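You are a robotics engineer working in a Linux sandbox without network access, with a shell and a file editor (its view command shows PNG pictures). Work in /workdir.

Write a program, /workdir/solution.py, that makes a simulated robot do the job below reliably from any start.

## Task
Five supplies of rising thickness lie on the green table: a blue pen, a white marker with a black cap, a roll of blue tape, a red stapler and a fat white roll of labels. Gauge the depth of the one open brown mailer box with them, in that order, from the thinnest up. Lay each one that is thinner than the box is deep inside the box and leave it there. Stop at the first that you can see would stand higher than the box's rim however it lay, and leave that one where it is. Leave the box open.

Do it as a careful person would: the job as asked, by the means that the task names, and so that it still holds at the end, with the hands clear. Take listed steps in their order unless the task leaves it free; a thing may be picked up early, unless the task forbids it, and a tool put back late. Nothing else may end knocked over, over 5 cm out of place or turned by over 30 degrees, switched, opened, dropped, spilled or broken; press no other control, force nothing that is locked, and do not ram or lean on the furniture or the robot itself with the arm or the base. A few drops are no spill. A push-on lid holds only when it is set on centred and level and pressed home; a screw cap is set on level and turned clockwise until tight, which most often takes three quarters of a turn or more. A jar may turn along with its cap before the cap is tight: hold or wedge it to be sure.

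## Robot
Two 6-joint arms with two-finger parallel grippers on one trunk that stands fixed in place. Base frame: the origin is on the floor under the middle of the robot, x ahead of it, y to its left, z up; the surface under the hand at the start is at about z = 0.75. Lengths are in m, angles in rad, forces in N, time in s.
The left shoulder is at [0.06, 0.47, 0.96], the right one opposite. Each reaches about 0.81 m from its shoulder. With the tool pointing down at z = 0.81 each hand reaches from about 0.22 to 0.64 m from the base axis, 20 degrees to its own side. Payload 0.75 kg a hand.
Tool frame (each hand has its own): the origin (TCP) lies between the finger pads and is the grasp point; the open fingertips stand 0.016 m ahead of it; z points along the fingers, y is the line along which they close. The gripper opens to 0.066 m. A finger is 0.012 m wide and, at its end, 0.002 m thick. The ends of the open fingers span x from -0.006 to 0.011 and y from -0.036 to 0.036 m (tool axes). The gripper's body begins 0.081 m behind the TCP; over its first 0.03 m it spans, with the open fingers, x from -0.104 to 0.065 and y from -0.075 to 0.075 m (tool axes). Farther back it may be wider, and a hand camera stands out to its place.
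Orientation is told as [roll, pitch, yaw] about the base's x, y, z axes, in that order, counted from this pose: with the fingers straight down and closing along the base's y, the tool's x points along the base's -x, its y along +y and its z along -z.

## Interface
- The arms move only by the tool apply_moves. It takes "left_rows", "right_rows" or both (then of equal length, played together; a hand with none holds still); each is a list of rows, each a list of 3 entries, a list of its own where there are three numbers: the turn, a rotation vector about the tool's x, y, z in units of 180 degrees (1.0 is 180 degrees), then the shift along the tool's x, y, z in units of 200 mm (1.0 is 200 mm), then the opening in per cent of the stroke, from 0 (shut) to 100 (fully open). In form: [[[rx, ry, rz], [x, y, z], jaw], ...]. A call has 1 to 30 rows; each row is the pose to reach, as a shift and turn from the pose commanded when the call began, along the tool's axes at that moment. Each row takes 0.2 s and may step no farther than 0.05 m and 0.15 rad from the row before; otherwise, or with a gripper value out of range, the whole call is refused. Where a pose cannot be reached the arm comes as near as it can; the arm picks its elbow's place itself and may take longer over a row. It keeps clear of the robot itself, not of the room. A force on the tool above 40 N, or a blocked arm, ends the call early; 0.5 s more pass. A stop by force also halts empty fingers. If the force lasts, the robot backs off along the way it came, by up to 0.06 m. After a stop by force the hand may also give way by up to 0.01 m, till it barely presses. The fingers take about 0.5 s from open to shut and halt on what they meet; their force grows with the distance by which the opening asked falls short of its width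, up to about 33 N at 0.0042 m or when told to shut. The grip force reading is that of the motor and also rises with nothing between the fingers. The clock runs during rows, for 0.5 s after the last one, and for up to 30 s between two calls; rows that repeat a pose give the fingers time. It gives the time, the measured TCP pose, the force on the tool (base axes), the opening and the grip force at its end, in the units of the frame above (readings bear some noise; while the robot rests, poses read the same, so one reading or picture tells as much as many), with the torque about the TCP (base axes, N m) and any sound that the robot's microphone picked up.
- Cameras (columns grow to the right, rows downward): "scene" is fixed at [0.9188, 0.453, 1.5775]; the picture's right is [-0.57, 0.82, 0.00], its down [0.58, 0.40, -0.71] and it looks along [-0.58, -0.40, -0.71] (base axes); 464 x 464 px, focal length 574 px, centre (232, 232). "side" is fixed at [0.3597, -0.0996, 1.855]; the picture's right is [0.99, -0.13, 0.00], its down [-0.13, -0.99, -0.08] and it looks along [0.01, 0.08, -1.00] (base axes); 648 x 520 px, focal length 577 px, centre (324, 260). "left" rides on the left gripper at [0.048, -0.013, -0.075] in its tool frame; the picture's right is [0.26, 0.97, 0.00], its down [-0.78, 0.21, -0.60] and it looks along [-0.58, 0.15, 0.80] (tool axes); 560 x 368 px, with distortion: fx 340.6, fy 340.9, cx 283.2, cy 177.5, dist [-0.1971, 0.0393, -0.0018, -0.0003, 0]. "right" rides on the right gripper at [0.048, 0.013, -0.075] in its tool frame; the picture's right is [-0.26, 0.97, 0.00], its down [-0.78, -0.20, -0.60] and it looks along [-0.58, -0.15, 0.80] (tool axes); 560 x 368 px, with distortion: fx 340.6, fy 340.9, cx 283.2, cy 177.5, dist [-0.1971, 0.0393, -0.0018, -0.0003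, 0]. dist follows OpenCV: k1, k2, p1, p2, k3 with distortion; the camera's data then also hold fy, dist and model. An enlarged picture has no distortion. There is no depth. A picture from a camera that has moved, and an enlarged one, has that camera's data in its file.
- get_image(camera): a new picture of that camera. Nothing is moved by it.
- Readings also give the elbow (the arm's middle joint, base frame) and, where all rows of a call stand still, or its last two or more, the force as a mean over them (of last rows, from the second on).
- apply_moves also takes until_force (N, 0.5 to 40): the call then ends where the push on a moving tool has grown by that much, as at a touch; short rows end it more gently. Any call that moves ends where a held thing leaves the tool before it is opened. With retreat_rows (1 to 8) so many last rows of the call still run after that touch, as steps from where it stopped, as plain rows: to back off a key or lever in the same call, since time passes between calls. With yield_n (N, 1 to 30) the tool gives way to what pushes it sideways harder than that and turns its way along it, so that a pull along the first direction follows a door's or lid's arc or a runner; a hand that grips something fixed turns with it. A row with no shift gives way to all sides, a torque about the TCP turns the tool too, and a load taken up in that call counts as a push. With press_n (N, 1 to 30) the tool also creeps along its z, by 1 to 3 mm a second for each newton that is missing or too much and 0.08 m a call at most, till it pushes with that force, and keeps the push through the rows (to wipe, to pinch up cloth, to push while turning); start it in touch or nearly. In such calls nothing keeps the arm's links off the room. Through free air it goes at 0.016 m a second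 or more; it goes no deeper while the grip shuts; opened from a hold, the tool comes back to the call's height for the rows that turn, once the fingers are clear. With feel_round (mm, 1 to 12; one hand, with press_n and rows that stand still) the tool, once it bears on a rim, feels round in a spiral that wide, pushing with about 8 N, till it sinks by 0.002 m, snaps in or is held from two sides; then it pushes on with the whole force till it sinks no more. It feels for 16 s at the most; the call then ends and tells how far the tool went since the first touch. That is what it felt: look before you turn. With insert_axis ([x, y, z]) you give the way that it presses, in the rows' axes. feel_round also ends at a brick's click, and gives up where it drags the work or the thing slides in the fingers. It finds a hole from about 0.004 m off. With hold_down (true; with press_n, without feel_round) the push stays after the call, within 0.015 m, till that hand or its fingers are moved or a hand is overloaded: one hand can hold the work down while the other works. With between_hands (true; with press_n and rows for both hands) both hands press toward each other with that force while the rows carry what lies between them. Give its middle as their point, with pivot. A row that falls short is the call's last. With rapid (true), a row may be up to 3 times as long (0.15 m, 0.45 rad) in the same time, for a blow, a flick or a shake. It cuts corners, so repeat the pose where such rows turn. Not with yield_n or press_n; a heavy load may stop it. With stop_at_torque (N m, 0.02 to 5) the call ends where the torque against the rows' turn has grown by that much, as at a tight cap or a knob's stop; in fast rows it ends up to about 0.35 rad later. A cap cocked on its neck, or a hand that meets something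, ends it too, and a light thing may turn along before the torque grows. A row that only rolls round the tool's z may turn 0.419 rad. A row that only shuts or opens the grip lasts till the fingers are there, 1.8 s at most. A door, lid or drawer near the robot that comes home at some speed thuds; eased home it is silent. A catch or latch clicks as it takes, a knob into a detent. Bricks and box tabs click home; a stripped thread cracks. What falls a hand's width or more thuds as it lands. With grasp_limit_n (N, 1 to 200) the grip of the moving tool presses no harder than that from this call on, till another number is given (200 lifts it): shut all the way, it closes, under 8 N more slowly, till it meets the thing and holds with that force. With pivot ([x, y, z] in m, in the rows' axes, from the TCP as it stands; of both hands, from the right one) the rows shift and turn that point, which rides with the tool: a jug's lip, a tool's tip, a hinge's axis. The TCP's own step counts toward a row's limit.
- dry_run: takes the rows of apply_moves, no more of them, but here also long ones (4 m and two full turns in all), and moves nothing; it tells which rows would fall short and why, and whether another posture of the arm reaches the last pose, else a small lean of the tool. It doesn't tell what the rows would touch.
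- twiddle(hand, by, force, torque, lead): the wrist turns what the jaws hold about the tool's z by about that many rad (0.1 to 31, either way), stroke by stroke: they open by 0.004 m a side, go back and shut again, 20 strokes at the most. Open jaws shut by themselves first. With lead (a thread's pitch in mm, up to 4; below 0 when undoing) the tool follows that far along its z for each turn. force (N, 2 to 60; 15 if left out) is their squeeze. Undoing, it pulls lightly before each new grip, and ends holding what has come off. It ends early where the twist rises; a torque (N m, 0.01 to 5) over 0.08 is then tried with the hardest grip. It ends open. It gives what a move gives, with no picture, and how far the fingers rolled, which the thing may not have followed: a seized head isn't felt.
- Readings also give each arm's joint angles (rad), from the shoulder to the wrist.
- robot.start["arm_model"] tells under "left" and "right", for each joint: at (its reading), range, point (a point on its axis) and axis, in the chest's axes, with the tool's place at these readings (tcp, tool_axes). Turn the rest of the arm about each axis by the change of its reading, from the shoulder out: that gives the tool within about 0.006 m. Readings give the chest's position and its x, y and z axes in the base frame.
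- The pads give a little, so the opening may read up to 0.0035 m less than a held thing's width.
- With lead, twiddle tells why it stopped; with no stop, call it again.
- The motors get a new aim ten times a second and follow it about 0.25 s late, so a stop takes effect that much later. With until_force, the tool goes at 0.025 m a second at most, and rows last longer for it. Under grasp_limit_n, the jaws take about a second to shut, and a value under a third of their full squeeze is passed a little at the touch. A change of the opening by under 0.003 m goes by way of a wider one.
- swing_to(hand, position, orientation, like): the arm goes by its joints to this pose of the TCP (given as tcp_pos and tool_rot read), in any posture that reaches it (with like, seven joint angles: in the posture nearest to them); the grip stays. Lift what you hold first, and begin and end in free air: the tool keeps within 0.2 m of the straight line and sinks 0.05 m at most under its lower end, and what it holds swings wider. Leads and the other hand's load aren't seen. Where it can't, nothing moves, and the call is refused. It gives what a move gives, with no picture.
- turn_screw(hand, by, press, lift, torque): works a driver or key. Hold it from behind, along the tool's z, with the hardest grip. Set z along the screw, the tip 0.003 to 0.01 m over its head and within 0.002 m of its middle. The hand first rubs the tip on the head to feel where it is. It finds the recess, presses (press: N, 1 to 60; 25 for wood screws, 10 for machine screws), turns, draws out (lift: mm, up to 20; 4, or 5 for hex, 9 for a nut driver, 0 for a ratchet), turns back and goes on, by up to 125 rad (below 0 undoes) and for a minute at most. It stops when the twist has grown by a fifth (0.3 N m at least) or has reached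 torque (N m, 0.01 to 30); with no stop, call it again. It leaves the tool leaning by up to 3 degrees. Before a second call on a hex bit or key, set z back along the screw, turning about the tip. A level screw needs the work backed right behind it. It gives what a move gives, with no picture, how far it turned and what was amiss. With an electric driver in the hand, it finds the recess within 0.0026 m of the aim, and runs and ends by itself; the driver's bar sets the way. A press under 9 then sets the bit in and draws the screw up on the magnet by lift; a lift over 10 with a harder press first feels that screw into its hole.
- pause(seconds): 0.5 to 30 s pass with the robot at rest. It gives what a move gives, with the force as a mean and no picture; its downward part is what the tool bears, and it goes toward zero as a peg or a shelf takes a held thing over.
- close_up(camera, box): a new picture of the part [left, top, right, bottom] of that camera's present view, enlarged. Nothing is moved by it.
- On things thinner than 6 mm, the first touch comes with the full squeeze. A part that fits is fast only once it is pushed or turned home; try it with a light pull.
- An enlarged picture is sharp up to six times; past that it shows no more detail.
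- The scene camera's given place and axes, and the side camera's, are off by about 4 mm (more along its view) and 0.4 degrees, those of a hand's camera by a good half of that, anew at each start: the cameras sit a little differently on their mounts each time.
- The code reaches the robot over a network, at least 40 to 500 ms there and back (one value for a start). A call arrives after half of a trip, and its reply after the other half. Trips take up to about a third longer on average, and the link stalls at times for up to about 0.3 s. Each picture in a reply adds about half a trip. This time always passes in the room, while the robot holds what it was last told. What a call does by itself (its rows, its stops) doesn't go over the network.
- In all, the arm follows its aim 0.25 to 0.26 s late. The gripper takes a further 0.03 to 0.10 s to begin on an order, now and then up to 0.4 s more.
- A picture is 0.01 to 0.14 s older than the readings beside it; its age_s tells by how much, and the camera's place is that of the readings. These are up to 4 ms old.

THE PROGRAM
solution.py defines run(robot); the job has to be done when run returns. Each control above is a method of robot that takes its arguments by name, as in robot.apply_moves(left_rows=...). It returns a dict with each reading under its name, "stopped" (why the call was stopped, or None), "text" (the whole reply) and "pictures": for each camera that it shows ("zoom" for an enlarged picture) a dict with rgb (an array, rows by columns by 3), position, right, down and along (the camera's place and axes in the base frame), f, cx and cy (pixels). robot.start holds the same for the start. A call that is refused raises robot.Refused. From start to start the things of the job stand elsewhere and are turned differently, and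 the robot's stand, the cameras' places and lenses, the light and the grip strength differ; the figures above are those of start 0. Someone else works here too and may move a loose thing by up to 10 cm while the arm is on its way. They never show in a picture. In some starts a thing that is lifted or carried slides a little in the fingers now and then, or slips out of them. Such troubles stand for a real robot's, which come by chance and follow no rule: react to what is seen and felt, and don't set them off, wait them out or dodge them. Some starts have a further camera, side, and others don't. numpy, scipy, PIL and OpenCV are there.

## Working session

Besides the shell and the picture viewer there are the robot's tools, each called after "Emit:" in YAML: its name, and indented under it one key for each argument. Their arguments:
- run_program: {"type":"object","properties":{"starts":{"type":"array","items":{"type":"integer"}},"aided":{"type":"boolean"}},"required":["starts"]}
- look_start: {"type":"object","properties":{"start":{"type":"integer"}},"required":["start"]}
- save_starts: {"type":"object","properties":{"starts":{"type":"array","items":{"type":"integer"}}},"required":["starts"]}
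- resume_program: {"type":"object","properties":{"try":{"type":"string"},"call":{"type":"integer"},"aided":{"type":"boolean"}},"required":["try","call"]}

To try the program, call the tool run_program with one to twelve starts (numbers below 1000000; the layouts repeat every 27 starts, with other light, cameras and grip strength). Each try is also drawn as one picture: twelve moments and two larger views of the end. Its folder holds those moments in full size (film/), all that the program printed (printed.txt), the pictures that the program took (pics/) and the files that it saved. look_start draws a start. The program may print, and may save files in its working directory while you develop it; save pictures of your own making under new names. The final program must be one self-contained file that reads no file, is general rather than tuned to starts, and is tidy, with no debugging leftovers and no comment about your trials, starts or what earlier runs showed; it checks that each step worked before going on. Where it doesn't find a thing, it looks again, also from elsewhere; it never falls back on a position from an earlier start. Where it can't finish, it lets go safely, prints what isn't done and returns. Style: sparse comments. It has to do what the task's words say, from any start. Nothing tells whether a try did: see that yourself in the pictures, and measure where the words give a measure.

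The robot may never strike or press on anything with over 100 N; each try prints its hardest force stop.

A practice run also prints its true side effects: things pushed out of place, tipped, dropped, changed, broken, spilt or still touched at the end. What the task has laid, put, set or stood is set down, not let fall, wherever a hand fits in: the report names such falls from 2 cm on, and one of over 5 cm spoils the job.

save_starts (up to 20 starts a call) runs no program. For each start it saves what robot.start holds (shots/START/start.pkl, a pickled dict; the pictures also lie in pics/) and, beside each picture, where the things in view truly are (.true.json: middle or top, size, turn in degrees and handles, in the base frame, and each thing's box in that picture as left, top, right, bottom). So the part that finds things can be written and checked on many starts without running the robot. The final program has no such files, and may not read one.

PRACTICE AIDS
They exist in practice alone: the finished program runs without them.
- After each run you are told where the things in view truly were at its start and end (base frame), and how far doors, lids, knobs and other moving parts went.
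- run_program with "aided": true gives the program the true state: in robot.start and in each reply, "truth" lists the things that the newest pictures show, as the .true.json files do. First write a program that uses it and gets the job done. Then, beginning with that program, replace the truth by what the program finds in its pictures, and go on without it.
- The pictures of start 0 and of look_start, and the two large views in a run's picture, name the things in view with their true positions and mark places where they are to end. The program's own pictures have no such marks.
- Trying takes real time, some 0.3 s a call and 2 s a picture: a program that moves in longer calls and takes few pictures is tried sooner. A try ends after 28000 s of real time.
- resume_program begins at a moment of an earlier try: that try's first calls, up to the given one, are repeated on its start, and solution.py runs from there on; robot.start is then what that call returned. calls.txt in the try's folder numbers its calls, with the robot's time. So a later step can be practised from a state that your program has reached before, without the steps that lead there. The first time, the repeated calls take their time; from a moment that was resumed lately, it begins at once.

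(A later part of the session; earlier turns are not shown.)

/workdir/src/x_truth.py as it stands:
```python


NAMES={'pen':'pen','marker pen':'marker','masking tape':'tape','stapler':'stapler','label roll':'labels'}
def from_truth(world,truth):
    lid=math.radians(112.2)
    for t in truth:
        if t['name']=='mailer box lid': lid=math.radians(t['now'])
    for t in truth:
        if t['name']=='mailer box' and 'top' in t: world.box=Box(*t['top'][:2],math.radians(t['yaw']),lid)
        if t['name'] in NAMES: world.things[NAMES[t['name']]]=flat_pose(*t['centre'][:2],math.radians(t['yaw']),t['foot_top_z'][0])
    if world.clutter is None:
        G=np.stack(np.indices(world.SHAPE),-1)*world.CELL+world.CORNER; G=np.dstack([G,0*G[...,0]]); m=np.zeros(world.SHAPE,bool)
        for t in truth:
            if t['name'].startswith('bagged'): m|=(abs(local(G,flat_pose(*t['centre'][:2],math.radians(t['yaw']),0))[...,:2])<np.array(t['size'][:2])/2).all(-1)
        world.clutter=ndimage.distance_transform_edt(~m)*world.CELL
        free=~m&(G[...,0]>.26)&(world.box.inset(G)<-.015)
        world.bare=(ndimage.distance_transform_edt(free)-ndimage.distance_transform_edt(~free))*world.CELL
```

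```bash
cd /workdir && ls && cat mk.sh && wc -l src/* && cat src/a_kin.py src/b_world.py
```

```text
a_things.py
an1.py
an2.py
cal1.pkl
cal1.py
cal2.py
dev.py
feas.py
feas2.py
lib.py
m1.py
m2.py
m3.py
m4.py
mk.sh
mont.py
ov.py
ov2.py
ov3.py
ov4.py
ov5.py
pics
runs
shots
show.sh
solution.py
src
start0
t_box.py
t_hard.py
t_plan.py
t_route.py
t_things.py
tab.py
tab2.py
v
v_box.py
v_false.py
v_things.py
cat src/a_kin.py src/b_world.py src/c_plan.py src/e_arm.py src/x_truth.py src/x_job.py > solution.py; python -c "import solution"
  134 src/a_kin.py
  291 src/b_world.py
  205 src/c_plan.py
  320 src/d_see.py
  137 src/e_arm.py
   52 src/x_exp3.py
   73 src/x_job.py
   17 src/x_truth.py
 1229 total
import math

import cv2
import numpy as np
from scipy import ndimage
from scipy.optimize import least_squares
from scipy.spatial.transform import Rotation

TABLE = 0.75
UP = np.array([0.0, 0.0, 1.0])
DOWN = np.diag([-1.0, 1.0, -1.0])


def turn(axis, angle):
    angle = np.asarray(angle, float)
    i, j = (axis + 1) % 3, (axis + 2) % 3
    R = np.zeros(angle.shape + (3, 3))
    R[..., axis, axis] = 1
    R[..., i, i] = R[..., j, j] = np.cos(angle)
    R[..., j, i] = np.sin(angle)
    R[..., i, j] = -R[..., j, i]
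    return R


def rotvec(R):
    return Rotation.from_matrix(R).as_rotvec()


def rotmat(v):
    return Rotation.from_rotvec(v).as_matrix()


def wrap(angle, period=2 * math.pi):
    return (angle + period / 2) % period - period / 2


def norm(v):
    return np.linalg.norm(v, axis=-1)


def apply(R, v):
    return np.einsum("...ij,...j->...i", R, v)


# ---------------------------------------------------------------- arms

SIDE = {"left": 1, "right": -1}
OTHER = {"left": "right", "right": "left"}
UPPER, FORE, HAND, CRANK = 0.3058, 0.3, 0.1998, 0.196
TIP, STROKE = 0.016, 0.066
FLANGE = np.array([[0.0, 0, 1], [0, 1, 0], [-1, 0, 0]])
Q_LOW = np.array([-2.2, -1.2, 0.38, -2.2, 0.3, -2.9])
Q_HIGH = np.array([2.2, 1.205, 2.75, 2.2, 2.05, 2.9])


def shoulder(hand):
    return np.array([0.06, 0.47 * SIDE[hand], 0.96])


def links(hand, q):
    """Origin and axes of the upper arm, forearm, wrist link and tool at joint angles q."""
    a, s, e, r, w, t = np.moveaxis(np.asarray(q, float), -1, 0)
    heading = turn(2, a)
    upper = heading @ turn(1, s + CRANK - math.pi / 2)
    elbow = shoulder(hand) + UPPER * upper[..., 0]
    fore = heading @ turn(1, s + e - math.pi / 2) @ turn(0, r)
    wrist = elbow + FORE * fore[..., 0]
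    link = fore @ turn(1, w)
    return (elbow, upper), (wrist, fore), (wrist, link), (wrist + HAND * link[..., 0], link @ turn(0, t) @ FLANGE)


def forward(hand, q):
    return links(hand, q)[3]


def inverse(hand, p, R):
    """Elbow-up joint angles for a tool pose, and whether they are usable."""
    d = p - HAND * R[..., 2] - shoulder(hand)
    a = np.arctan2(d[..., 1], d[..., 0])
    length = norm(d)
    bend = np.arccos(np.clip((length ** 2 - UPPER ** 2 - FORE ** 2) / (2 * UPPER * FORE), -1, 1))
    s = (np.arctan2(norm(d[..., :2]), d[..., 2]) - CRANK
         - np.arctan2(FORE * np.sin(bend), UPPER + FORE * np.cos(bend)))
    e = bend + CRANK
    M = np.swapaxes(turn(2, a) @ turn(1, s + e - math.pi / 2), -1, -2) @ R @ FLANGE.T
    q = np.stack([a, s, e, np.arctan2(M[..., 1, 0], -M[..., 2, 0]),
                  np.arccos(np.clip(M[..., 0, 0], -1, 1)),
                  np.arctan2(M[..., 0, 1], M[..., 0, 2])], -1)
    return q, np.all((q > Q_LOW) & (q < Q_HIGH), -1)


def tool_spheres(hand, gap):
    """Rows of x, y, z, radius in the tool frame; the fingers come first."""
    balls = []
    for s in (-1, 1):
        for x0, x1, z, r in ((-0.003, 0.008, 0.013, 0.003), (-0.006, 0.01, 0.001, 0.006),
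                             (-0.01, 0.013, -0.015, 0.0095), (-0.014, 0.016, -0.036, 0.015),
                             (-0.006, 0.006, -0.06, 0.016)):
            balls += [(x, s * (gap / 2 + min(r, 0.015)), z, r) for x in (x0, x1)]
    for s in (-1, 1):
        for x, y in ((0.008, 0.064), (0.014, 0.04), (0.019, 0.014)):
            balls += [(k * x, s * y, -0.086, 0.016) for k in (-1, 1)]
        balls += [(-0.106, s * 0.008, -0.116, 0.021), (-0.086, s * 0.008, -0.129, 0.021)]
    balls += [(0.055, -0.015 * SIDE[hand], -0.084, 0.013), (-0.05, 0, -0.128, 0.017), (0, 0, -0.114, 0.031)]
    return np.array(balls)


FINGERS = 20
LINK_SPHERES = (
    np.array([(0, 0, 0, 0.055), (-0.05, 0, 0, 0.05), (-0.11, 0, 0, 0.04), (-0.17, 0, 0, 0.04)]),
    np.array([(0, 0.015, 0, 0.021), (0, -0.015, 0, 0.021), (-0.005, 0, 0, 0.028), (-0.03, 0, 0, 0.028),
              (-0.058, 0, 0, 0.028), (-0.085, 0, 0, 0.028), (-0.064, -0.023, 0, 0.027),
              (-0.085, -0.023, 0, 0.027), (-0.115, 0, 0, 0.026), (-0.14, 0, 0, 0.026), (-0.165, 0, 0, 0.026),
              (-0.19, 0, 0, 0.026), (-0.215, 0, 0, 0.028), (-0.245, 0, 0, 0.04), (-0.27, 0, 0, 0.048)]),
    np.array([(0.025, 0.013, 0, 0.02), (0.025, -0.013, 0, 0.02), (0.052, 0.011, 0.002, 0.023),
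              (0.052, -0.011, 0.002, 0.023), (0.048, 0, 0.02, 0.023)]))


def arm_spheres(hand, q, tool):
    frames = links(hand, q)[::-1]
    parts = (tool,) + LINK_SPHERES[::-1]
    centres = [p[:, None] + balls[:, :3] @ np.swapaxes(R, 1, 2) for (p, R), balls in zip(frames, parts)]
    return np.concatenate(centres, 1), np.concatenate([balls[:, 3] for balls in parts])


def joints_of(reading, hand):
    a, s, _, e, r, w, t = reading[hand + "_joint angles"]
    k = -SIDE[hand]
    return np.array([k * a, s, e, k * r, w, k * t])


def pose_of(reading, hand):
    R = Rotation.from_euler("xyz", reading[hand + "_tool_rot"]).as_matrix() @ DOWN
    return np.array(reading[hand + "_tcp_pos"]), R


# ---------------------------------------------------------------- things

FLOOR, RIM = TABLE + 0.003, TABLE + 0.084
INNER = np.array([0.162, 0.1405])
HINGE = np.array([0.0, 0.151, TABLE + 0.082])
OPEN_LID, LID_MARGIN = math.radians(112), 0.014
ORDER = ("pen", "marker", "tape", "stapler", "labels")
SIZE = {"pen": (0.142, 0.011, 0.01), "marker": (0.135, 0.019, 0.018), "tape": (0.112, 0.112, 0.025),
        "stapler": (0.15, 0.038, 0.058), "labels": (0.09, 0.09, 0.106)}
BORE = {"tape": 0.038, "labels": 0.0}


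def slab(P, low, high):
    gaps = [np.maximum(low[i] - P[..., i], P[..., i] - high[i]) for i in range(len(low))]
    outside = np.sqrt(sum(np.maximum(g, 0) ** 2 for g in gaps))
    return outside + np.minimum(np.maximum.reduce(gaps), 0)


def thing_distance(name, P):
    """Signed distance of points in the thing's frame, whose origin is under its middle."""
    length, width, height = SIZE[name]
    if name in BORE:
        flat = np.stack([np.hypot(P[..., 0], P[..., 1]), P[..., 2]], -1)
        return slab(flat, (BORE[name] or -1, 0), (length / 2, height))
    return slab(P, (-length / 2, -width / 2, 0), (length / 2, width / 2, height))


def thing_spheres(name):
    length, width, height = SIZE[name]
    if name in BORE:
        r = height / 2
        return np.array([((length / 2 - r) * math.cos(a), (length / 2 - r) * math.sin(a), r, r)
                         for a in np.arange(14) * math.pi / 7])
    r = min(width, height) / 2
    return np.array([(x, 0, z, r) for z in sorted({r, height - r})
                     for x in np.linspace(r - length / 2, length / 2 - r, 7)])


def local(P, pose):
    return (P - pose[0]) @ pose[1]


def flat_pose(x, y, yaw, z=TABLE):
    return np.array([x, y, z]), turn(2, yaw)


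def compose(a, b):
    return a[0] + apply(a[1], b[0]), a[1] @ b[1]


def invert(pose):
    R = np.swapaxes(pose[1], -1, -2)
    return -apply(R, pose[0]), R


def placed(balls, pose):
    return pose[0][..., None, :] + balls[:, :3] @ np.swapaxes(pose[1], -1, -2)


def lid_axes(angle):
    """Columns: along the hinge, up the lid, and out of its inner face."""
    return turn(0, math.pi - angle)


class Box:
    """The open mailer: x runs along the hinge and y toward it."""
    STEP, CORNER, SHAPE = 0.005, np.array([0, -0.27, TABLE - 0.02]), (62, 142, 116)
    fields = {}

    def __init__(self, x, y, yaw, lid):
        self.state = np.array([x, y, yaw, lid])
        self.pose = flat_pose(x, y, yaw, 0.0)

    @staticmethod
    def body_distance(Q):
        return np.minimum.reduce([slab(Q, (0.162, -0.152, 0), (0.176, 0.151, RIM)),
                                  slab(Q, (-1, -0.146, 0), (0.176, -0.1405, RIM)),
                                  slab(Q, (-1, 0.1405, 0), (0.176, 0.151, RIM))])

    @staticmethod
    def lid_distance(Q, angle):
        L = (Q - HINGE) @ lid_axes(angle)
        return np.minimum.reduce([slab(L, (-1, 0, -0.003), (0.17, 0.302, 0.002)),
                                  slab(L, (-1, 0.302, -0.003), (0.18, 0.38, 0.002)),
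                                  slab(L, (0.165, 0, 0), (0.17, 0.295, 0.068)),
                                  slab(L, (0.176, 0.302, 0), (0.18, 0.365, 0.07))])

    @classmethod
    def field(cls, degrees):
        """Distance to the box; the lid falls flat if it is nudged, so it counts as thicker than it is."""
        if degrees not in cls.fields:
            Q = np.stack(np.indices(cls.SHAPE, np.float32), -1) * cls.STEP + cls.CORNER
            lid = cls.lid_distance(Q, math.radians(degrees)) - LID_MARGIN
            cls.fields[degrees] = np.minimum(cls.body_distance(Q), lid).astype(np.float32)
        return cls.fields[degrees]

    def distance(self, P):
        Q = local(P, self.pose)
        Q[..., 0] = abs(Q[..., 0])
        index = np.moveaxis((Q - self.CORNER) / self.STEP, -1, 0)
        return ndimage.map_coordinates(self.field(round(math.degrees(self.state[3]))), index,
                                       order=1, mode="nearest")

    def hides(self, P, eye):
        """Whether the box stands between the points and an eye."""
        Q, way = local(P, self.pose), (eye - P) @ self.pose[1]
        steps = np.arange(0.003, 0.55, 0.0035)[:, None]
        Q = np.float32(Q[..., None, :] + np.minimum(steps / norm(way)[..., None, None], 1) * way[..., None, :])
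        Q[..., 0] = abs(Q[..., 0])
        return np.minimum(self.body_distance(Q), self.lid_distance(Q, self.state[3])).min(-1) < -0.0004

    def inset(self, P):
        """How far points are inside the walls, seen from above."""
        return np.min(INNER - abs(local(P, self.pose)[..., :2]), -1)


class World:
    """What the arms must keep clear of."""
    CELL, CORNER, SHAPE = 0.005, np.array([0.1, -0.8]), (180, 320)
    CLUTTER_TOP = TABLE + 0.085

    def __init__(self):
        self.box = None
        self.things = {}
        self.clutter = None
        self.arms = {}

    def lookup(self, grid, P):
        index = np.moveaxis((P[..., :2] - self.CORNER) / self.CELL, -1, 0)
        return ndimage.map_coordinates(grid, index, order=1, mode="nearest")

    def fixed_distance(self, P):
        return np.minimum(self.box.distance(P), slab(P, (-0.3, -0.6, 0), (0.18, 0.6, TABLE + 0.083)) + 0.006)

    def other_arm_distance(self, hand, P):
        balls = self.arms[OTHER[hand]]
        gaps = (P * P).sum(-1)[..., None] - 2 * P @ balls[:, :3].T + (balls[:, :3] ** 2).sum(1)
        return (np.sqrt(abs(gaps)) - balls[:, 3]).min(-1)

    def loose_distance(self, P, skip=()):
        d = np.full(P.shape[:-1], 0.2)
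        for name, pose in self.things.items():
            if name not in skip:
                d = np.minimum(d, thing_distance(name, local(P, pose)))
        if self.clutter is not None:
            beside, above = self.lookup(self.clutter, P), P[..., 2] - self.CLUTTER_TOP
            d = np.minimum(d, slab(np.stack([beside, above], -1), (-9, -9), (0, 0)))
        return d

    def set_arm(self, hand, q):
        (elbow, _), (wrist, _), _, (p, R) = links(hand, q)
        balls = [(*(p + R @ c), r) for c, r in (((0, 0, -0.03), 0.06), ((0, 0, -0.1), 0.085),
                                                ((-0.09, 0, -0.12), 0.045))]
        balls += [(*c, 0.055) for c in np.linspace(wrist, elbow, 4)]
        balls += [(*shoulder(hand), 0.1), (*(shoulder(hand) + elbow) / 2, 0.07)]
        self.arms[hand] = np.array(balls)


# ---------------------------------------------------------------- paths

LEVER = np.array([0.5, 0.5, 0.35, 0.2, 0.22, 0.12])
BRACKET = np.array([[-0.106, 0, -0.116], [-0.086, 0, -0.129]])


def self_clearance(hand, q):
    """Gap between the gripper's bracket and the forearm, and between the hand and its own base."""
    _, (wrist, fore), _, (p, R) = links(hand, q)
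    P = (p[:, None] + BRACKET @ np.swapaxes(R, 1, 2) - wrist[:, None]) @ fore
    bracket = slab(P, (-0.3, -0.045, -0.022), (0, 0.022, 0.022)).min(1) - 0.01
    body = p - 0.1 * R[..., 2]
    return np.minimum(bracket, norm((body - shoulder(hand))[:, :2]) - 0.17)


class Space:
    """Clearance of one arm, with what it carries, as a function of its joint angles."""

    def __init__(self, world, hand, gap=STROKE, load=None):
        self.world, self.hand = world, hand
        self.tool = tool_spheres(hand, gap)
        self.skip, self.up = (), None
        if load:
            name, (p, R) = load
            balls = thing_spheres(name)
            self.tool = np.vstack([self.tool, np.c_[balls[:, :3] @ R.T + p, balls[:, 3]]])
            self.skip, self.up = (name,), R[:, 2]

    def gaps(self, q):
        C, r = arm_spheres(self.hand, q, self.tool)
        d = np.minimum(self.world.fixed_distance(C), self.world.other_arm_distance(self.hand, C))
        n = len(self.tool)
        low = np.minimum(self.world.loose_distance(C[:, :n], self.skip), C[:, :n, 2] - FLOOR)
        d[:, :n] = np.minimum(d[:, :n], low + 0.008)
        return np.c_[d - r, self_clearance(self.hand, q) + 0.015]

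    def clearance(self, q):
        return self.gaps(np.atleast_2d(q)).min(1)

    def strain(self, q):
        gaps = self.gaps(q)
        cost = (np.maximum(0.05 - gaps, 0) ** 3).sum(1) * 600 + np.maximum(0.03 - gaps.min(1), 0) ** 2 * 600
        R = forward(self.hand, q)[1]
        up = -R[:, 2, 2] if self.up is None else R[:, 2] @ self.up
        return cost + (1 - up) ** 2 * (0.02 if self.up is None else 0.15)


def resample(path, step=None, count=None):
    along = np.r_[0, np.cumsum(norm(np.diff(path, axis=0) * LEVER) + 1e-9)]
    at = np.linspace(0, along[-1], count or int(along[-1] / step) + 2)
    return np.stack([np.interp(at, along, path[:, j]) for j in range(6)], 1)


def connect(space, start, goal, need, rng, tries=900):
    """Two random trees grown toward each other; None if they do not meet."""
    def grow(tree, target, reach):
        nodes, parents = tree
        i = int(np.argmin(norm((np.array(nodes) - target) * LEVER)))
        line = resample(np.array([nodes[i], target]), 0.012)[1:]
        part = line[:reach]
        blocked = np.flatnonzero(space.clearance(part) < need)
        n = blocked[0] if len(blocked) else len(part)
        for k in sorted({*range(3, n, 4), n - 1} - {-1}):
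            nodes.append(line[k])
            parents.append(i)
            i = len(nodes) - 1
        return n > 0, n == len(line)

    def branch(tree):
        i, out = len(tree[0]) - 1, []
        while i >= 0:
            out.append(tree[0][i])
            i = tree[1][i]
        return out

    trees = ([start], [-1]), ([goal], [-1])
    if grow(trees[0], goal, 999)[1]:
        return np.array([start, goal])
    for k in range(tries):
        a, b = trees[k % 2], trees[1 - k % 2]
        seed = a[0][rng.integers(len(a[0]))]
        target = np.clip(seed + rng.normal(size=6) * rng.choice([0.02, 0.06, 0.15]) / LEVER, Q_LOW, Q_HIGH)
        if grow(a, target, 16)[0] and grow(b, a[0][-1], 999)[1]:
            return np.array(branch(trees[0])[::-1] + branch(trees[1]))
    return None


def relax(space, path, need):
    """Shorten a path and push it away from obstacles."""
    def merit(q):
        return space.strain(q).mean() + 0.02 * len(q) * ((np.diff(q, axis=0) * LEVER) ** 2).sum()

    path = resample(path, 0.012)
    for rounds in range(3):
        q = resample(path, count=int(np.clip(len(resample(path, 0.018)), 6, 60)))
        n = len(q) - 2
        smooth = np.linalg.inv(2.2 * np.eye(n) - np.eye(n, k=1) - np.eye(n, k=-1))
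        value, step = merit(q), 0.02
        for _ in range(22):
            probes = q[1:-1] + np.r_[np.zeros((1, 6)), np.diag(0.001 / LEVER)][:, None]
            costs = space.strain(probes.reshape(-1, 6)).reshape(7, n)
            slope = (costs[1:] - costs[0]).T / 0.001 / len(q) - 0.04 * len(q) * np.diff(q, 2, axis=0) * LEVER
            way = smooth @ slope
            way /= norm(way).max() + 1e-12
            while step > 3e-4:
                trial = q.copy()
                trial[1:-1] = np.clip(q[1:-1] - step * way / LEVER, Q_LOW, Q_HIGH)
                new = merit(trial)
                if new < value and space.clearance(resample(trial, 0.01)).min() > need - 0.002:
                    q, value, step, path = trial, new, min(step * 1.6, 0.05), trial
                    break
                step /= 2
            else:
                break
    return path, value


def route(space, start, goal, rng):
    ends = space.clearance(np.array([start, goal])).min()
    for need in (min(0.022, ends - 0.002), min(0.012, ends - 0.004), min(0.004, ends - 0.007)):
        found = []
        for _ in range(3):
            path = connect(space, start, goal, need, rng)
            if path is None:
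                break
            found.append(relax(space, path, need))
            if len(path) == 2:
                break
        if found:
            return min(found, key=lambda f: f[1])[0]
    return None
```

```bash
cd /workdir && cat src/c_plan.py src/e_arm.py src/x_job.py src/x_truth.py
```

```text
# ---------------------------------------------------------------- grasps and places

# A carry is one row of numbers: which hand, how it grips, and how the thing lies when let go.
WHICH, RELAY, FLIP, LEVEL, ALONG, LEAN, ROUND, AT_X, AT_Y, YAW, SLOPE, ROLL, LIFT = range(13)
SPAN = {"pen": (1, 1, 1, 0, 0.045, 0.9, 0, 0.16, 0.14, 3.2, 0.6, 1.1, 0.03),
        "marker": (1, 1, 1, 0, 0.04, 0.9, 0, 0.16, 0.14, 3.2, 0.6, 1.1, 0.03),
        "tape": (1, 1, 1, 1, 0, 0.65, 3.2, 0.16, 0.14, 3.2, 0.6, 0.6, 0.03),
        "stapler": (1, 1, 1, 1, 0.035, 0.9, 0, 0.16, 0.14, 3.2, 0.5, 0.1, 0.025)}
TIP_HEIGHT = {"pen": (0, 0), "marker": (0, 0), "tape": (0, 0.006), "stapler": (0, 0.024)}
WIDTH = {"pen": 0.01, "marker": 0.018, "tape": 0.018, "stapler": 0.038}
OPEN = {"pen": 0.046, "marker": 0.054, "tape": 0.054, "stapler": STROKE}
LET_GO = 0.018
RELAY_COST = 1.2
FALL = 0.014


def hand_of(carry):
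    return "left" if carry[WHICH] > 0 else "right"


def tip_height(name, X):
    return np.where(X[..., LEVEL] > 0, *TIP_HEIGHT[name][::-1])


def grip_pose(name, X):
    """The tool's pose in the frame of the thing that it holds."""
    lean, height = X[..., LEAN], tip_height(name, X)
    R = turn(1, lean) @ DOWN @ turn(2, math.pi * (X[..., FLIP] > 0))
    tip = np.stack([X[..., ALONG], 0 * lean, height + 0.007 * abs(np.sin(lean))], -1)
    if name == "tape":
        tip[..., 1] = (SIZE[name][0] / 2 + BORE[name]) / 2
        tip[..., 0] = -np.tan(lean) * (SIZE[name][2] - height) / 2
    return tip - TIP * R[..., 2], R


def pick_pose(name, X, pose):
    if name in BORE:
        pose = pose[0], turn(2, X[..., ROUND])
    return compose(pose, grip_pose(name, X))


def laying(name, X, site):
    """The tool's and the thing's pose at release, the thing's pose at rest, and how far its middle sinks."""
    length, width, height = SIZE[name]
    R = site[1] @ turn(2, X[..., YAW]) @ turn(0, X[..., ROLL]) @ turn(1, X[..., SLOPE])
    up = abs(R[..., 2, :])
    if name in BORE:
        under = length / 2 * norm(up[..., :2]) + height / 2 * up[..., 2]
    elif name == "stapler":
        under = up @ np.array(SIZE[name]) / 2
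    else:
        under = length / 2 * up[..., 0] + height / 2 * norm(up[..., 1:])
    p, G = compose((-R[..., 2] * height / 2, R), grip_pose(name, X))
    corners = np.array([(x, y * (WIDTH[name] + LET_GO) / 2, TIP) for x in (-0.006, 0.008) for y in (-1, 1)])
    rise = np.maximum(under + np.maximum(X[..., LIFT], 0), -0.002 - placed(corners, (p, G))[..., 2].min(-1))
    foot = site[0] + (X[..., [AT_X, AT_Y, AT_Y]] @ (site[1] * (1, 1, 0)).T - p + 0.05 * G[..., 2]) * (1, 1, 0)
    middle = foot + rise[..., None] * UP
    rest = foot, turn(2, np.arctan2(R[..., 1, 0], R[..., 0, 0]))
    return (middle + p, G), (middle - R[..., 2] * height / 2, R), rest, rise - height / 2


def worry(gap, wanted):
    t = np.maximum(1 - gap / wanted, 0)
    return 8 * np.minimum(t, 1) ** 3 + 24 * np.maximum(t - 1, 0)


def crowding(first, first_rest, second, second_rest, second_tool):
    """Cost of a thing lying in the way of a later thing or of the hand that brings it."""
    cost = 0
    for balls, pose, wanted in ((thing_spheres(second), second_rest, 0.025),
                                (tool_spheres("left", WIDTH[second] + LET_GO), second_tool, 0.022)):
        C = (placed(balls, pose) - first_rest[0][..., None, :]) @ first_rest[1]
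        cost = cost + worry((thing_distance(first, C) - balls[:, 3]).min(-1), wanted)
    return cost


class Planner:
    """Chooses hand, grip and place for each thing by a stochastic search."""

    def __init__(self, world, rng):
        self.world, self.rng = world, rng
        self.plans = {}

    def posture_cost(self, name, X, pose, gap, floor):
        cost = np.zeros(len(X))
        for hand, sign in SIDE.items():
            mine = (X[:, WHICH] > 0) == (sign > 0)
            if not mine.any():
                continue
            p, R = pose[0][mine], pose[1][mine]
            q, _ = inverse(hand, p, R)
            margin = np.minimum(q - Q_LOW, Q_HIGH - q)
            beyond = norm(p - HAND * R[..., 2] - shoulder(hand)) - (UPPER + FORE - 0.012)
            tool = tool_spheres(hand, gap)
            C, r = arm_spheres(hand, q, tool)
            n = len(tool)
            fixed = np.minimum((self.world.fixed_distance(C) - r).min(1),
                               (self.world.box.distance(C[:, :n] + 0.035 * UP) - r[:n]).min(1))
            cost[mine] = (worry(fixed, 0.04) + worry(self_clearance(hand, q), 0.01)
                          + 0.5 * worry(np.delete(margin, 2, 1).min(1), 0.15) + worry(margin[:, 2] + 0.1, 0.1)
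                          + np.maximum(beyond, 0) ** 1.5 * 1500
                          + worry((self.world.loose_distance(C[:, :n], (name,)) - r[:n]).min(1), 0.022)
                          + worry((C[:, FINGERS:, 2] - r[FINGERS:]).min(1) - floor, 0.025))
        return cost

    def grip_cost(self, name, X):
        body = np.vstack([tool_spheres(hand, 0)[FINGERS:] for hand in SIDE])
        C = placed(body, grip_pose(name, X))
        lever = X[:, ALONG] / {"pen": 0.07, "marker": 0.06}.get(name, 0.03)
        return (worry((thing_distance(name, C) - body[:, 3]).min(1), 0.012) + lever ** 2 + 0.4 * X[:, LEAN] ** 2
                + 0.5 * worry((C[..., 2] - body[:, 3]).min(1), 0.025) + 0.4 * (X[:, LEVEL] > 0))

    def pick_cost(self, name, X, pose):
        return self.posture_cost(name, X, pick_pose(name, X, pose), OPEN[name], TABLE)

    def lay_cost(self, name, X, site):
        tool, pose, rest, fall = laying(name, X, site)
        balls = thing_spheres(name)
        C = placed(balls, pose)
        return (self.posture_cost(name, X, tool, WIDTH[name] + LET_GO, site[0][2])
                + worry((self.world.loose_distance(C, (name,)) - balls[:, 3]).min(1), 0.025)
                + worry((self.world.box.distance(C) - balls[:, 3]).min(1), 0.028)
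                + 0.6 * (fall / FALL) ** 2 + 10 * fall + 300 * np.maximum(fall - FALL, 0)
                + 8 * np.maximum(X[:, LIFT], 0) + 0.2 * X[:, ROLL] ** 2), tool, rest

    def site(self):
        p, R = self.world.box.pose
        return p + FLOOR * UP, R

    def carry_cost(self, name, X, others):
        cost, tool, rest = self.lay_cost(name, X, self.site())
        balls = thing_spheres(name)
        cost += worry((self.world.box.inset(placed(balls, rest)) - balls[:, 3]).min(1), 0.015)
        for other, (other_tool, _, other_rest, _) in others.items():
            pair = (name, rest, other, other_rest, other_tool), (other, other_rest, name, rest, tool)
            cost += crowding(*pair[ORDER.index(other) < ORDER.index(name)])
        direct = X[:, RELAY] <= 0
        cost[~direct] += RELAY_COST
        if direct.any():
            cost[direct] += self.pick_cost(name, X[direct], self.world.things[name])
        return cost + self.grip_cost(name, X)

    def minimise(self, cost, span, known=None):
        """Random starts, thinned out while each is refined by an evolution strategy."""
        X = self.rng.uniform(-span, span, (6000, len(span)))
        X[:, [SLOPE, LIFT]] *= 0.25
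        X[:, ROLL] *= 0.6
        f = np.concatenate([cost(part) for part in np.split(X, 6)])
        group = (X[:, :LEVEL] > 0) @ 2 ** np.arange(LEVEL)
        kinds = np.unique(group)
        X = X[np.concatenate([np.argsort(f + 1e9 * (group != k))[:48 // len(kinds)] for k in kinds])]
        if known is not None:
            X = np.vstack([X, known, known * np.where(np.arange(len(span)) == RELAY, -1, 1)])
        scale = span * (np.arange(len(span)) >= ALONG)
        scale[[ROUND, YAW]] *= 0.5
        limit = np.where(np.isin(np.arange(len(span)), (ROUND, YAW)), np.inf, span)
        weights = np.log(5.5 / np.arange(1, 6))
        weights /= weights.sum()
        best, value = X.copy(), cost(X)
        spread = np.tile(np.eye(len(span)) * 0.17 ** 2, (len(X), 1, 1))
        for keep, rounds in ((len(X), 12), (20, 14), (6, 24)):
            order = np.argsort(value)[:keep]
            X, best, value, spread = X[order], best[order], value[order], spread[order]
            each = np.arange(len(X))
            for _ in range(rounds):
                steps = self.rng.normal(size=(len(X), 18, len(span))) @ np.swapaxes(np.linalg.cholesky(spread), 1, 2)
                Y = np.clip(X[:, None] + steps * scale, -limit, limit)
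                f = cost(Y.reshape(-1, len(span))).reshape(Y.shape[:2])
                top = np.argsort(f, 1)[:, :5]
                better = f[each, top[:, 0]] < value
                best[better], value[better] = Y[each, top[:, 0]][better], f[each, top[:, 0]][better]
                steps = steps[each[:, None], top]
                X = weights @ Y[each[:, None], top]
                spread = 0.75 * spread + 0.25 * np.swapaxes(steps, 1, 2) * weights @ steps
        return best[value.argmin()], value.min()

    def plan(self, names):
        """Carries into the box for all these things, the bulky ones first; returns that of the first name."""
        fresh = any(name not in self.plans for name in names)
        for name in (names[::-1] * 2 if fresh else names[::-1]):
            others = {n: laying(n, self.plans[n], self.site()) for n in names if n != name and n in self.plans}
            self.plans[name], _ = self.minimise(lambda X: self.carry_cost(name, X, others),
                                                np.array(SPAN[name], float), self.plans.get(name))
        return self.plans[names[0]]

    def relay(self, name, onward):
        """A carry to a bare part of the table from where the onward carry can take the thing."""
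        site = flat_pose(0.36, 0, 0)
        span = np.array(SPAN[name], float)
        span[[RELAY, AT_X, AT_Y, SLOPE, ROLL, LIFT]] = 0, 0.2, 0.42, 0, 0, 0
        balls = thing_spheres(name)

        def cost(X):
            lay, _, rest = self.lay_cost(name, X, site)
            bare = (self.world.lookup(self.world.bare, placed(balls, rest)) - balls[:, 3]).min(1)
            Y = np.tile(onward, (len(X), 1))
            taken = []
            for Y[:, ROUND] in np.arange(6) * math.pi / 3 if name in BORE else [0]:
                taken.append(self.pick_cost(name, Y, rest))
            return (self.grip_cost(name, X) + self.pick_cost(name, X, self.world.things[name])
                    + lay + worry(bare, 0.03) + 1.5 * np.min(taken, 0))

        return *self.minimise(cost, span), site


# ---------------------------------------------------------------- motion

class Trouble(Exception):
    """A step did not go as planned; the job looks again and retries."""


def lead(q, way):
    """How far each joint's aim must lie past its goal to overcome weight and friction."""
    reach = UPPER * math.sin(q[1] + CRANK) + FORE * math.sin(q[1] + q[2])
    shoulder_sag = 0.004 + 0.035 * reach
    sag = np.array([0, shoulder_sag + 0.002, 0.01, 0, 0, 0])
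    return way * np.array([0.003, shoulder_sag, 0.008, 0.005, 0.005, 0.006]) - sag


class Arm:
    def __init__(self, robot, world, hand, rng):
        self.robot, self.world, self.hand, self.rng = robot, world, hand, rng
        self.jaw, self.load = STROKE, None
        self.aim = None
        self.take(robot.start)

    def take(self, reading):
        self.reading = reading
        self.q = joints_of(reading, self.hand)
        self.pose = pose_of(reading, self.hand)
        self.width = reading[self.hand + "_gripper_width"]
        self.world.set_arm(self.hand, self.q)

    def sync(self):
        """Make the commanded pose known by commanding the measured one."""
        self.aim, self.goal, self.way = self.pose, self.q, np.zeros(6)
        try:
            self.take(self.robot.swing_to(hand=self.hand, position=self.reading[self.hand + "_tcp_pos"],
                                          orientation=self.reading[self.hand + "_tool_rot"],
                                          like=self.reading[self.hand + "_joint angles"]))
        except self.robot.Refused as e:
            DEBUG("sync refused", e)

    def send(self, poses):
        """Play absolute poses as rows."""
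        while poses:
            p0, R0 = self.aim
            rows = []
            for p, R in poses[:30]:
                spin = rotvec(R0.T @ R)
                if norm(spin) > 2.6:
                    break
                rows.append([(spin / math.pi).tolist(), ((p - p0) @ R0 / 0.2).tolist(), 100 * self.jaw / STROKE])
            self.take(self.robot.apply_moves(**{self.hand + "_rows": rows}))
            self.aim, poses = poses[len(rows) - 1], poses[len(rows):]
            if self.reading["stopped"]:
                reason = self.reading["stopped"]
                DEBUG("STOP", self.reading["text"])
                self.sync()
                raise Trouble(f"the {self.hand} arm was stopped: {reason}")

    def play(self, path, pace):
        """Follow a joint path; pace is the longest step of a row at each of its points."""
        aims = []
        for q in path:
            self.way = np.clip(self.way + (q - self.goal) / 0.003, -1, 1)
            self.goal = q
            aims.append(q + lead(q, self.way))
        aims = np.vstack([inverse(self.hand, *self.aim)[0], aims])
        fine = np.concatenate([np.linspace(a, b, 9)[1:] for a, b in zip(aims, aims[1:])])
        P, R = forward(self.hand, fine)
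        P, R = np.vstack([self.aim[0], P]), np.concatenate([self.aim[1][None], R])
        pace = np.repeat(np.broadcast_to(pace, len(path)), 8)
        rows = np.cumsum(np.maximum(norm(np.diff(P, axis=0)) / pace,
                                    norm(rotvec(np.swapaxes(R[:-1], 1, 2) @ R[1:])) / np.minimum(5 * pace, 0.12)))
        picks = np.searchsorted(rows, np.linspace(0, rows[-1], int(rows[-1]) + 2)[1:-1]).tolist() + [len(rows) - 1]
        self.send([(P[k + 1], R[k + 1]) for k in picks])
        LOG.append((self.hand, self.goal, self.way, aims[-1], self.q, self.load and self.load[0], self.reading[self.hand + "_contact_force"]))

    def space(self):
        return Space(self.world, self.hand, max(self.width, self.jaw), self.load)

    def go(self, q):
        if self.aim is None:
            self.sync()
        space = self.space()
        path = route(space, self.goal, q, self.rng)
        if path is None:
            raise Trouble(f"no free path for the {self.hand} arm")
        path = resample(path, 0.003)
        room = ndimage.minimum_filter1d(space.clearance(path), 15)
        DEBUG("go", self.hand, "min room", round(room.min(), 3), "len", len(path) * 3)
        self.play(path, np.clip(room * 0.7, 0.01, 0.036))

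    def straight(self, p, R):
        p0, R0 = forward(self.hand, self.goal)
        spin = rotvec(R0.T @ R)
        t = np.linspace(0, 1, int(max(norm(p - p0) / 0.003, norm(spin) / 0.02)) + 2)[1:, None]
        return inverse(self.hand, p0 + t * (p - p0), R0 @ rotmat(t * spin))

    def line(self, p, R, pace=0.012):
        path, ok = self.straight(p, R)
        if not ok.all():
            raise Trouble(f"out of the {self.hand} arm's reach")
        self.play(path, pace)

    def lower(self, p, R, beyond):
        """Step down to a pose and at most this far beyond it, stopping at a touch; then rest without pressing."""
        self.line(p + 0.02 * UP, R)
        aim, free = p + 0.014 * UP, []
        for _ in range(14):
            aim[:2] += np.clip(0.4 * (p - self.pose[0])[:2], -0.002, 0.002)
            self.line(aim, R)
            height = self.pose[0][2] - p[2]
            now = np.array([self.reading[self.hand + "_contact_force"][2], self.pose[0][2] - aim[2]])
            push, lag = now - np.median(free or [now], axis=0)
            DEBUG("   lower", round(aim[2] - p[2], 4), "pos", np.round((self.pose[0] - p) * 1000, 1), self.reading[self.hand + "_contact_force"], round(push, 1), round(lag * 1000, 1))
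            touched = push > 7 or push > 3.5 and lag > 0.0015 or lag > 0.009
            if touched or height < 0.001 - beyond:
                break
            if push < 2:
                free.append(now)
            aim[2] -= np.clip(height + beyond, 0.0015, 0.003)
        self.relax()
        DEBUG("   relaxed", np.round((self.pose[0] - p) * 1000, 1), self.reading[self.hand + "_contact_force"])
        return touched

    def relax(self):
        self.goal, self.way = self.q, np.zeros(6)
        self.play(self.q[None], 0.03)

    def grip(self, opening):
        self.jaw = opening
        self.send([self.aim] * 3)

    def park(self):
        side = SIDE[self.hand]
        q, _ = inverse(self.hand, np.array([0.05, 0.2 * side, 0.97]), turn(2, -side * math.pi / 2) @ DOWN)
        if abs(self.q - q).max() > 0.1:
            self.go(q)

import pickle,time
LOG=[]
def DEBUG(*a): print(*a,flush=True)
class Job:
    def __init__(self, robot):
        self.robot=robot; self.rng=np.random.default_rng(0); self.world=World()
        from_truth(self.world,robot.start['truth'])
        self.arms={h:Arm(robot,self.world,h,self.rng) for h in SIDE}
        self.planner=Planner(self.world,self.rng)
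    def survey(self):
        T=self.robot.get_image(camera='side')['truth']; from_truth(self.world,T)
        for t in T:
            if NAMES.get(t['name'])==getattr(self,'name',0) or t['name']=='mailer box lid' and t['now']>5 or 'top' in t: DEBUG('     truth',t['name'],t.get('centre',t.get('top')),t.get('yaw'),t.get('tilt'),t.get('foot_top_z'),t.get('now'))
    def clear_of(self,arm,p,R,rise):
        space=arm.space(); best=None
        flat=UP-R[:,1]*R[2,1]; 
        for d in (flat,UP,flat-R[:,2],-R[:,2],flat-3*R[:,2]):
            for k in (1,.7,.4):
                target=p+d/d[2]*rise*k
                q,ok=inverse(arm.hand,np.linspace(p,target,6)[1:],np.tile(R,(5,1,1)))
                v=space.strain(q).mean()+(1-k)*2+1e3*(not ok.all())
                if best is None or v<best[0]: best=v,target
        return best[1]
    def carry(self,name,X,site):
        hand=hand_of(X); arm=self.arms[hand]; W=self.world
        for h,a in self.arms.items():
            if h!=hand: a.park()
        arm.jaw=OPEN[name]
        p,R=pick_pose(name,X,W.things[name]); h=tip_height(name,X)
        hover=self.clear_of(arm,p,R,SIZE[name][2]-h+.025)
        arm.go(inverse(hand,hover,R)[0])
        DEBUG('hover err',np.round((arm.pose[0]-hover)*1000,1))
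        self.robot.get_image(camera=hand)
        self.survey(); p,R=pick_pose(name,X,W.things[name])
        touched=arm.lower(p,R,.009 if h==0 else 0)
        arm.grip(0); DEBUG('touched',touched,'width',arm.width,arm.reading[hand+'_gripper_force'])
        self.robot.get_image(camera=hand)
        if abs(arm.width-WIDTH[name])>.007: 
            arm.grip(OPEN[name]); arm.line(hover,R); raise Trouble('missed')
        arm.load=name,invert(grip_pose(name,X))
        arm.line(self.clear_of(arm,p,R,.035),R); DEBUG('lifted',arm.width,np.round((arm.pose[0]-forward(hand,arm.goal)[0])*1000,1))
        self.robot.get_image(camera=hand)
        (p,R),pose,rest,fall=laying(name,X,site)
        DEBUG('planned rest',np.round(rest[0],3),round(math.degrees(math.atan2(rest[1][1,0],rest[1][0,0]))),'fall',round(float(fall),3),'clear',arm.space().clearance(inverse(hand,p,R)[0]))
        hover=self.clear_of(arm,p,R,.035)
        arm.go(inverse(hand,hover,R)[0]); DEBUG('over',arm.width,np.round((arm.pose[0]-hover)*1000,1))
        touched=arm.lower(p,R,.006 if X[LIFT]<.003 else 0); DEBUG('touched',touched,arm.width)
        self.robot.get_image(camera=hand); self.survey()
        arm.grip(WIDTH[name]+LET_GO); arm.load=None; W.things[name]=rest
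        arm.line(self.clear_of(arm,p,R,SIZE[name][2]-h+.012),R)
        self.robot.get_image(camera=hand)
    def run(self):
        for a in self.arms.values(): a.park()
        names=list(ORDER[:4])
        while names:
            name=self.name=names[0]
            for attempt in range(5):
                self.survey()
                if self.world.box.inset(self.world.things[name][0])>0: break
                X=self.planner.plan(names); site=self.planner.site()
                DEBUG('==',name,np.round(X,3))
                if X[RELAY]>0: X,v,site=self.planner.relay(name,X); DEBUG('relay',np.round(X,3),v)
                try: self.carry(name,X,site)
                except Trouble as e:
                    DEBUG('TROUBLE',e); a=self.arms[hand_of(X)]; a.jaw=OPEN[name]; a.load=None; a.park()
            names.pop(0)
        for a in self.arms.values(): a.park()
        self.survey()
def run(robot):
    np.set_printoptions(suppress=True,linewidth=200)
    try: Job(robot).run()
    finally: pickle.dump(LOG,open('log.pkl','wb'))


NAMES={'pen':'pen','marker pen':'marker','masking tape':'tape','stapler':'stapler','label roll':'labels'}
def from_truth(world,truth):
    lid=math.radians(112.2)
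    for t in truth:
        if t['name']=='mailer box lid': lid=math.radians(t['now'])
    for t in truth:
        if t['name']=='mailer box' and 'top' in t: world.box=Box(*t['top'][:2],math.radians(t['yaw']),lid)
        if t['name'] in NAMES: world.things[NAMES[t['name']]]=flat_pose(*t['centre'][:2],math.radians(t['yaw']),t['foot_top_z'][0])
    if world.clutter is None:
        G=np.stack(np.indices(world.SHAPE),-1)*world.CELL+world.CORNER; G=np.dstack([G,0*G[...,0]]); m=np.zeros(world.SHAPE,bool)
        for t in truth:
            if t['name'].startswith('bagged'): m|=(abs(local(G,flat_pose(*t['centre'][:2],math.radians(t['yaw']),0))[...,:2])<np.array(t['size'][:2])/2).all(-1)
        world.clutter=ndimage.distance_transform_edt(~m)*world.CELL
        free=~m&(G[...,0]>.26)&(world.box.inset(G)<-.015)
        world.bare=(ndimage.distance_transform_edt(free)-ndimage.distance_transform_edt(~free))*world.CELL
```

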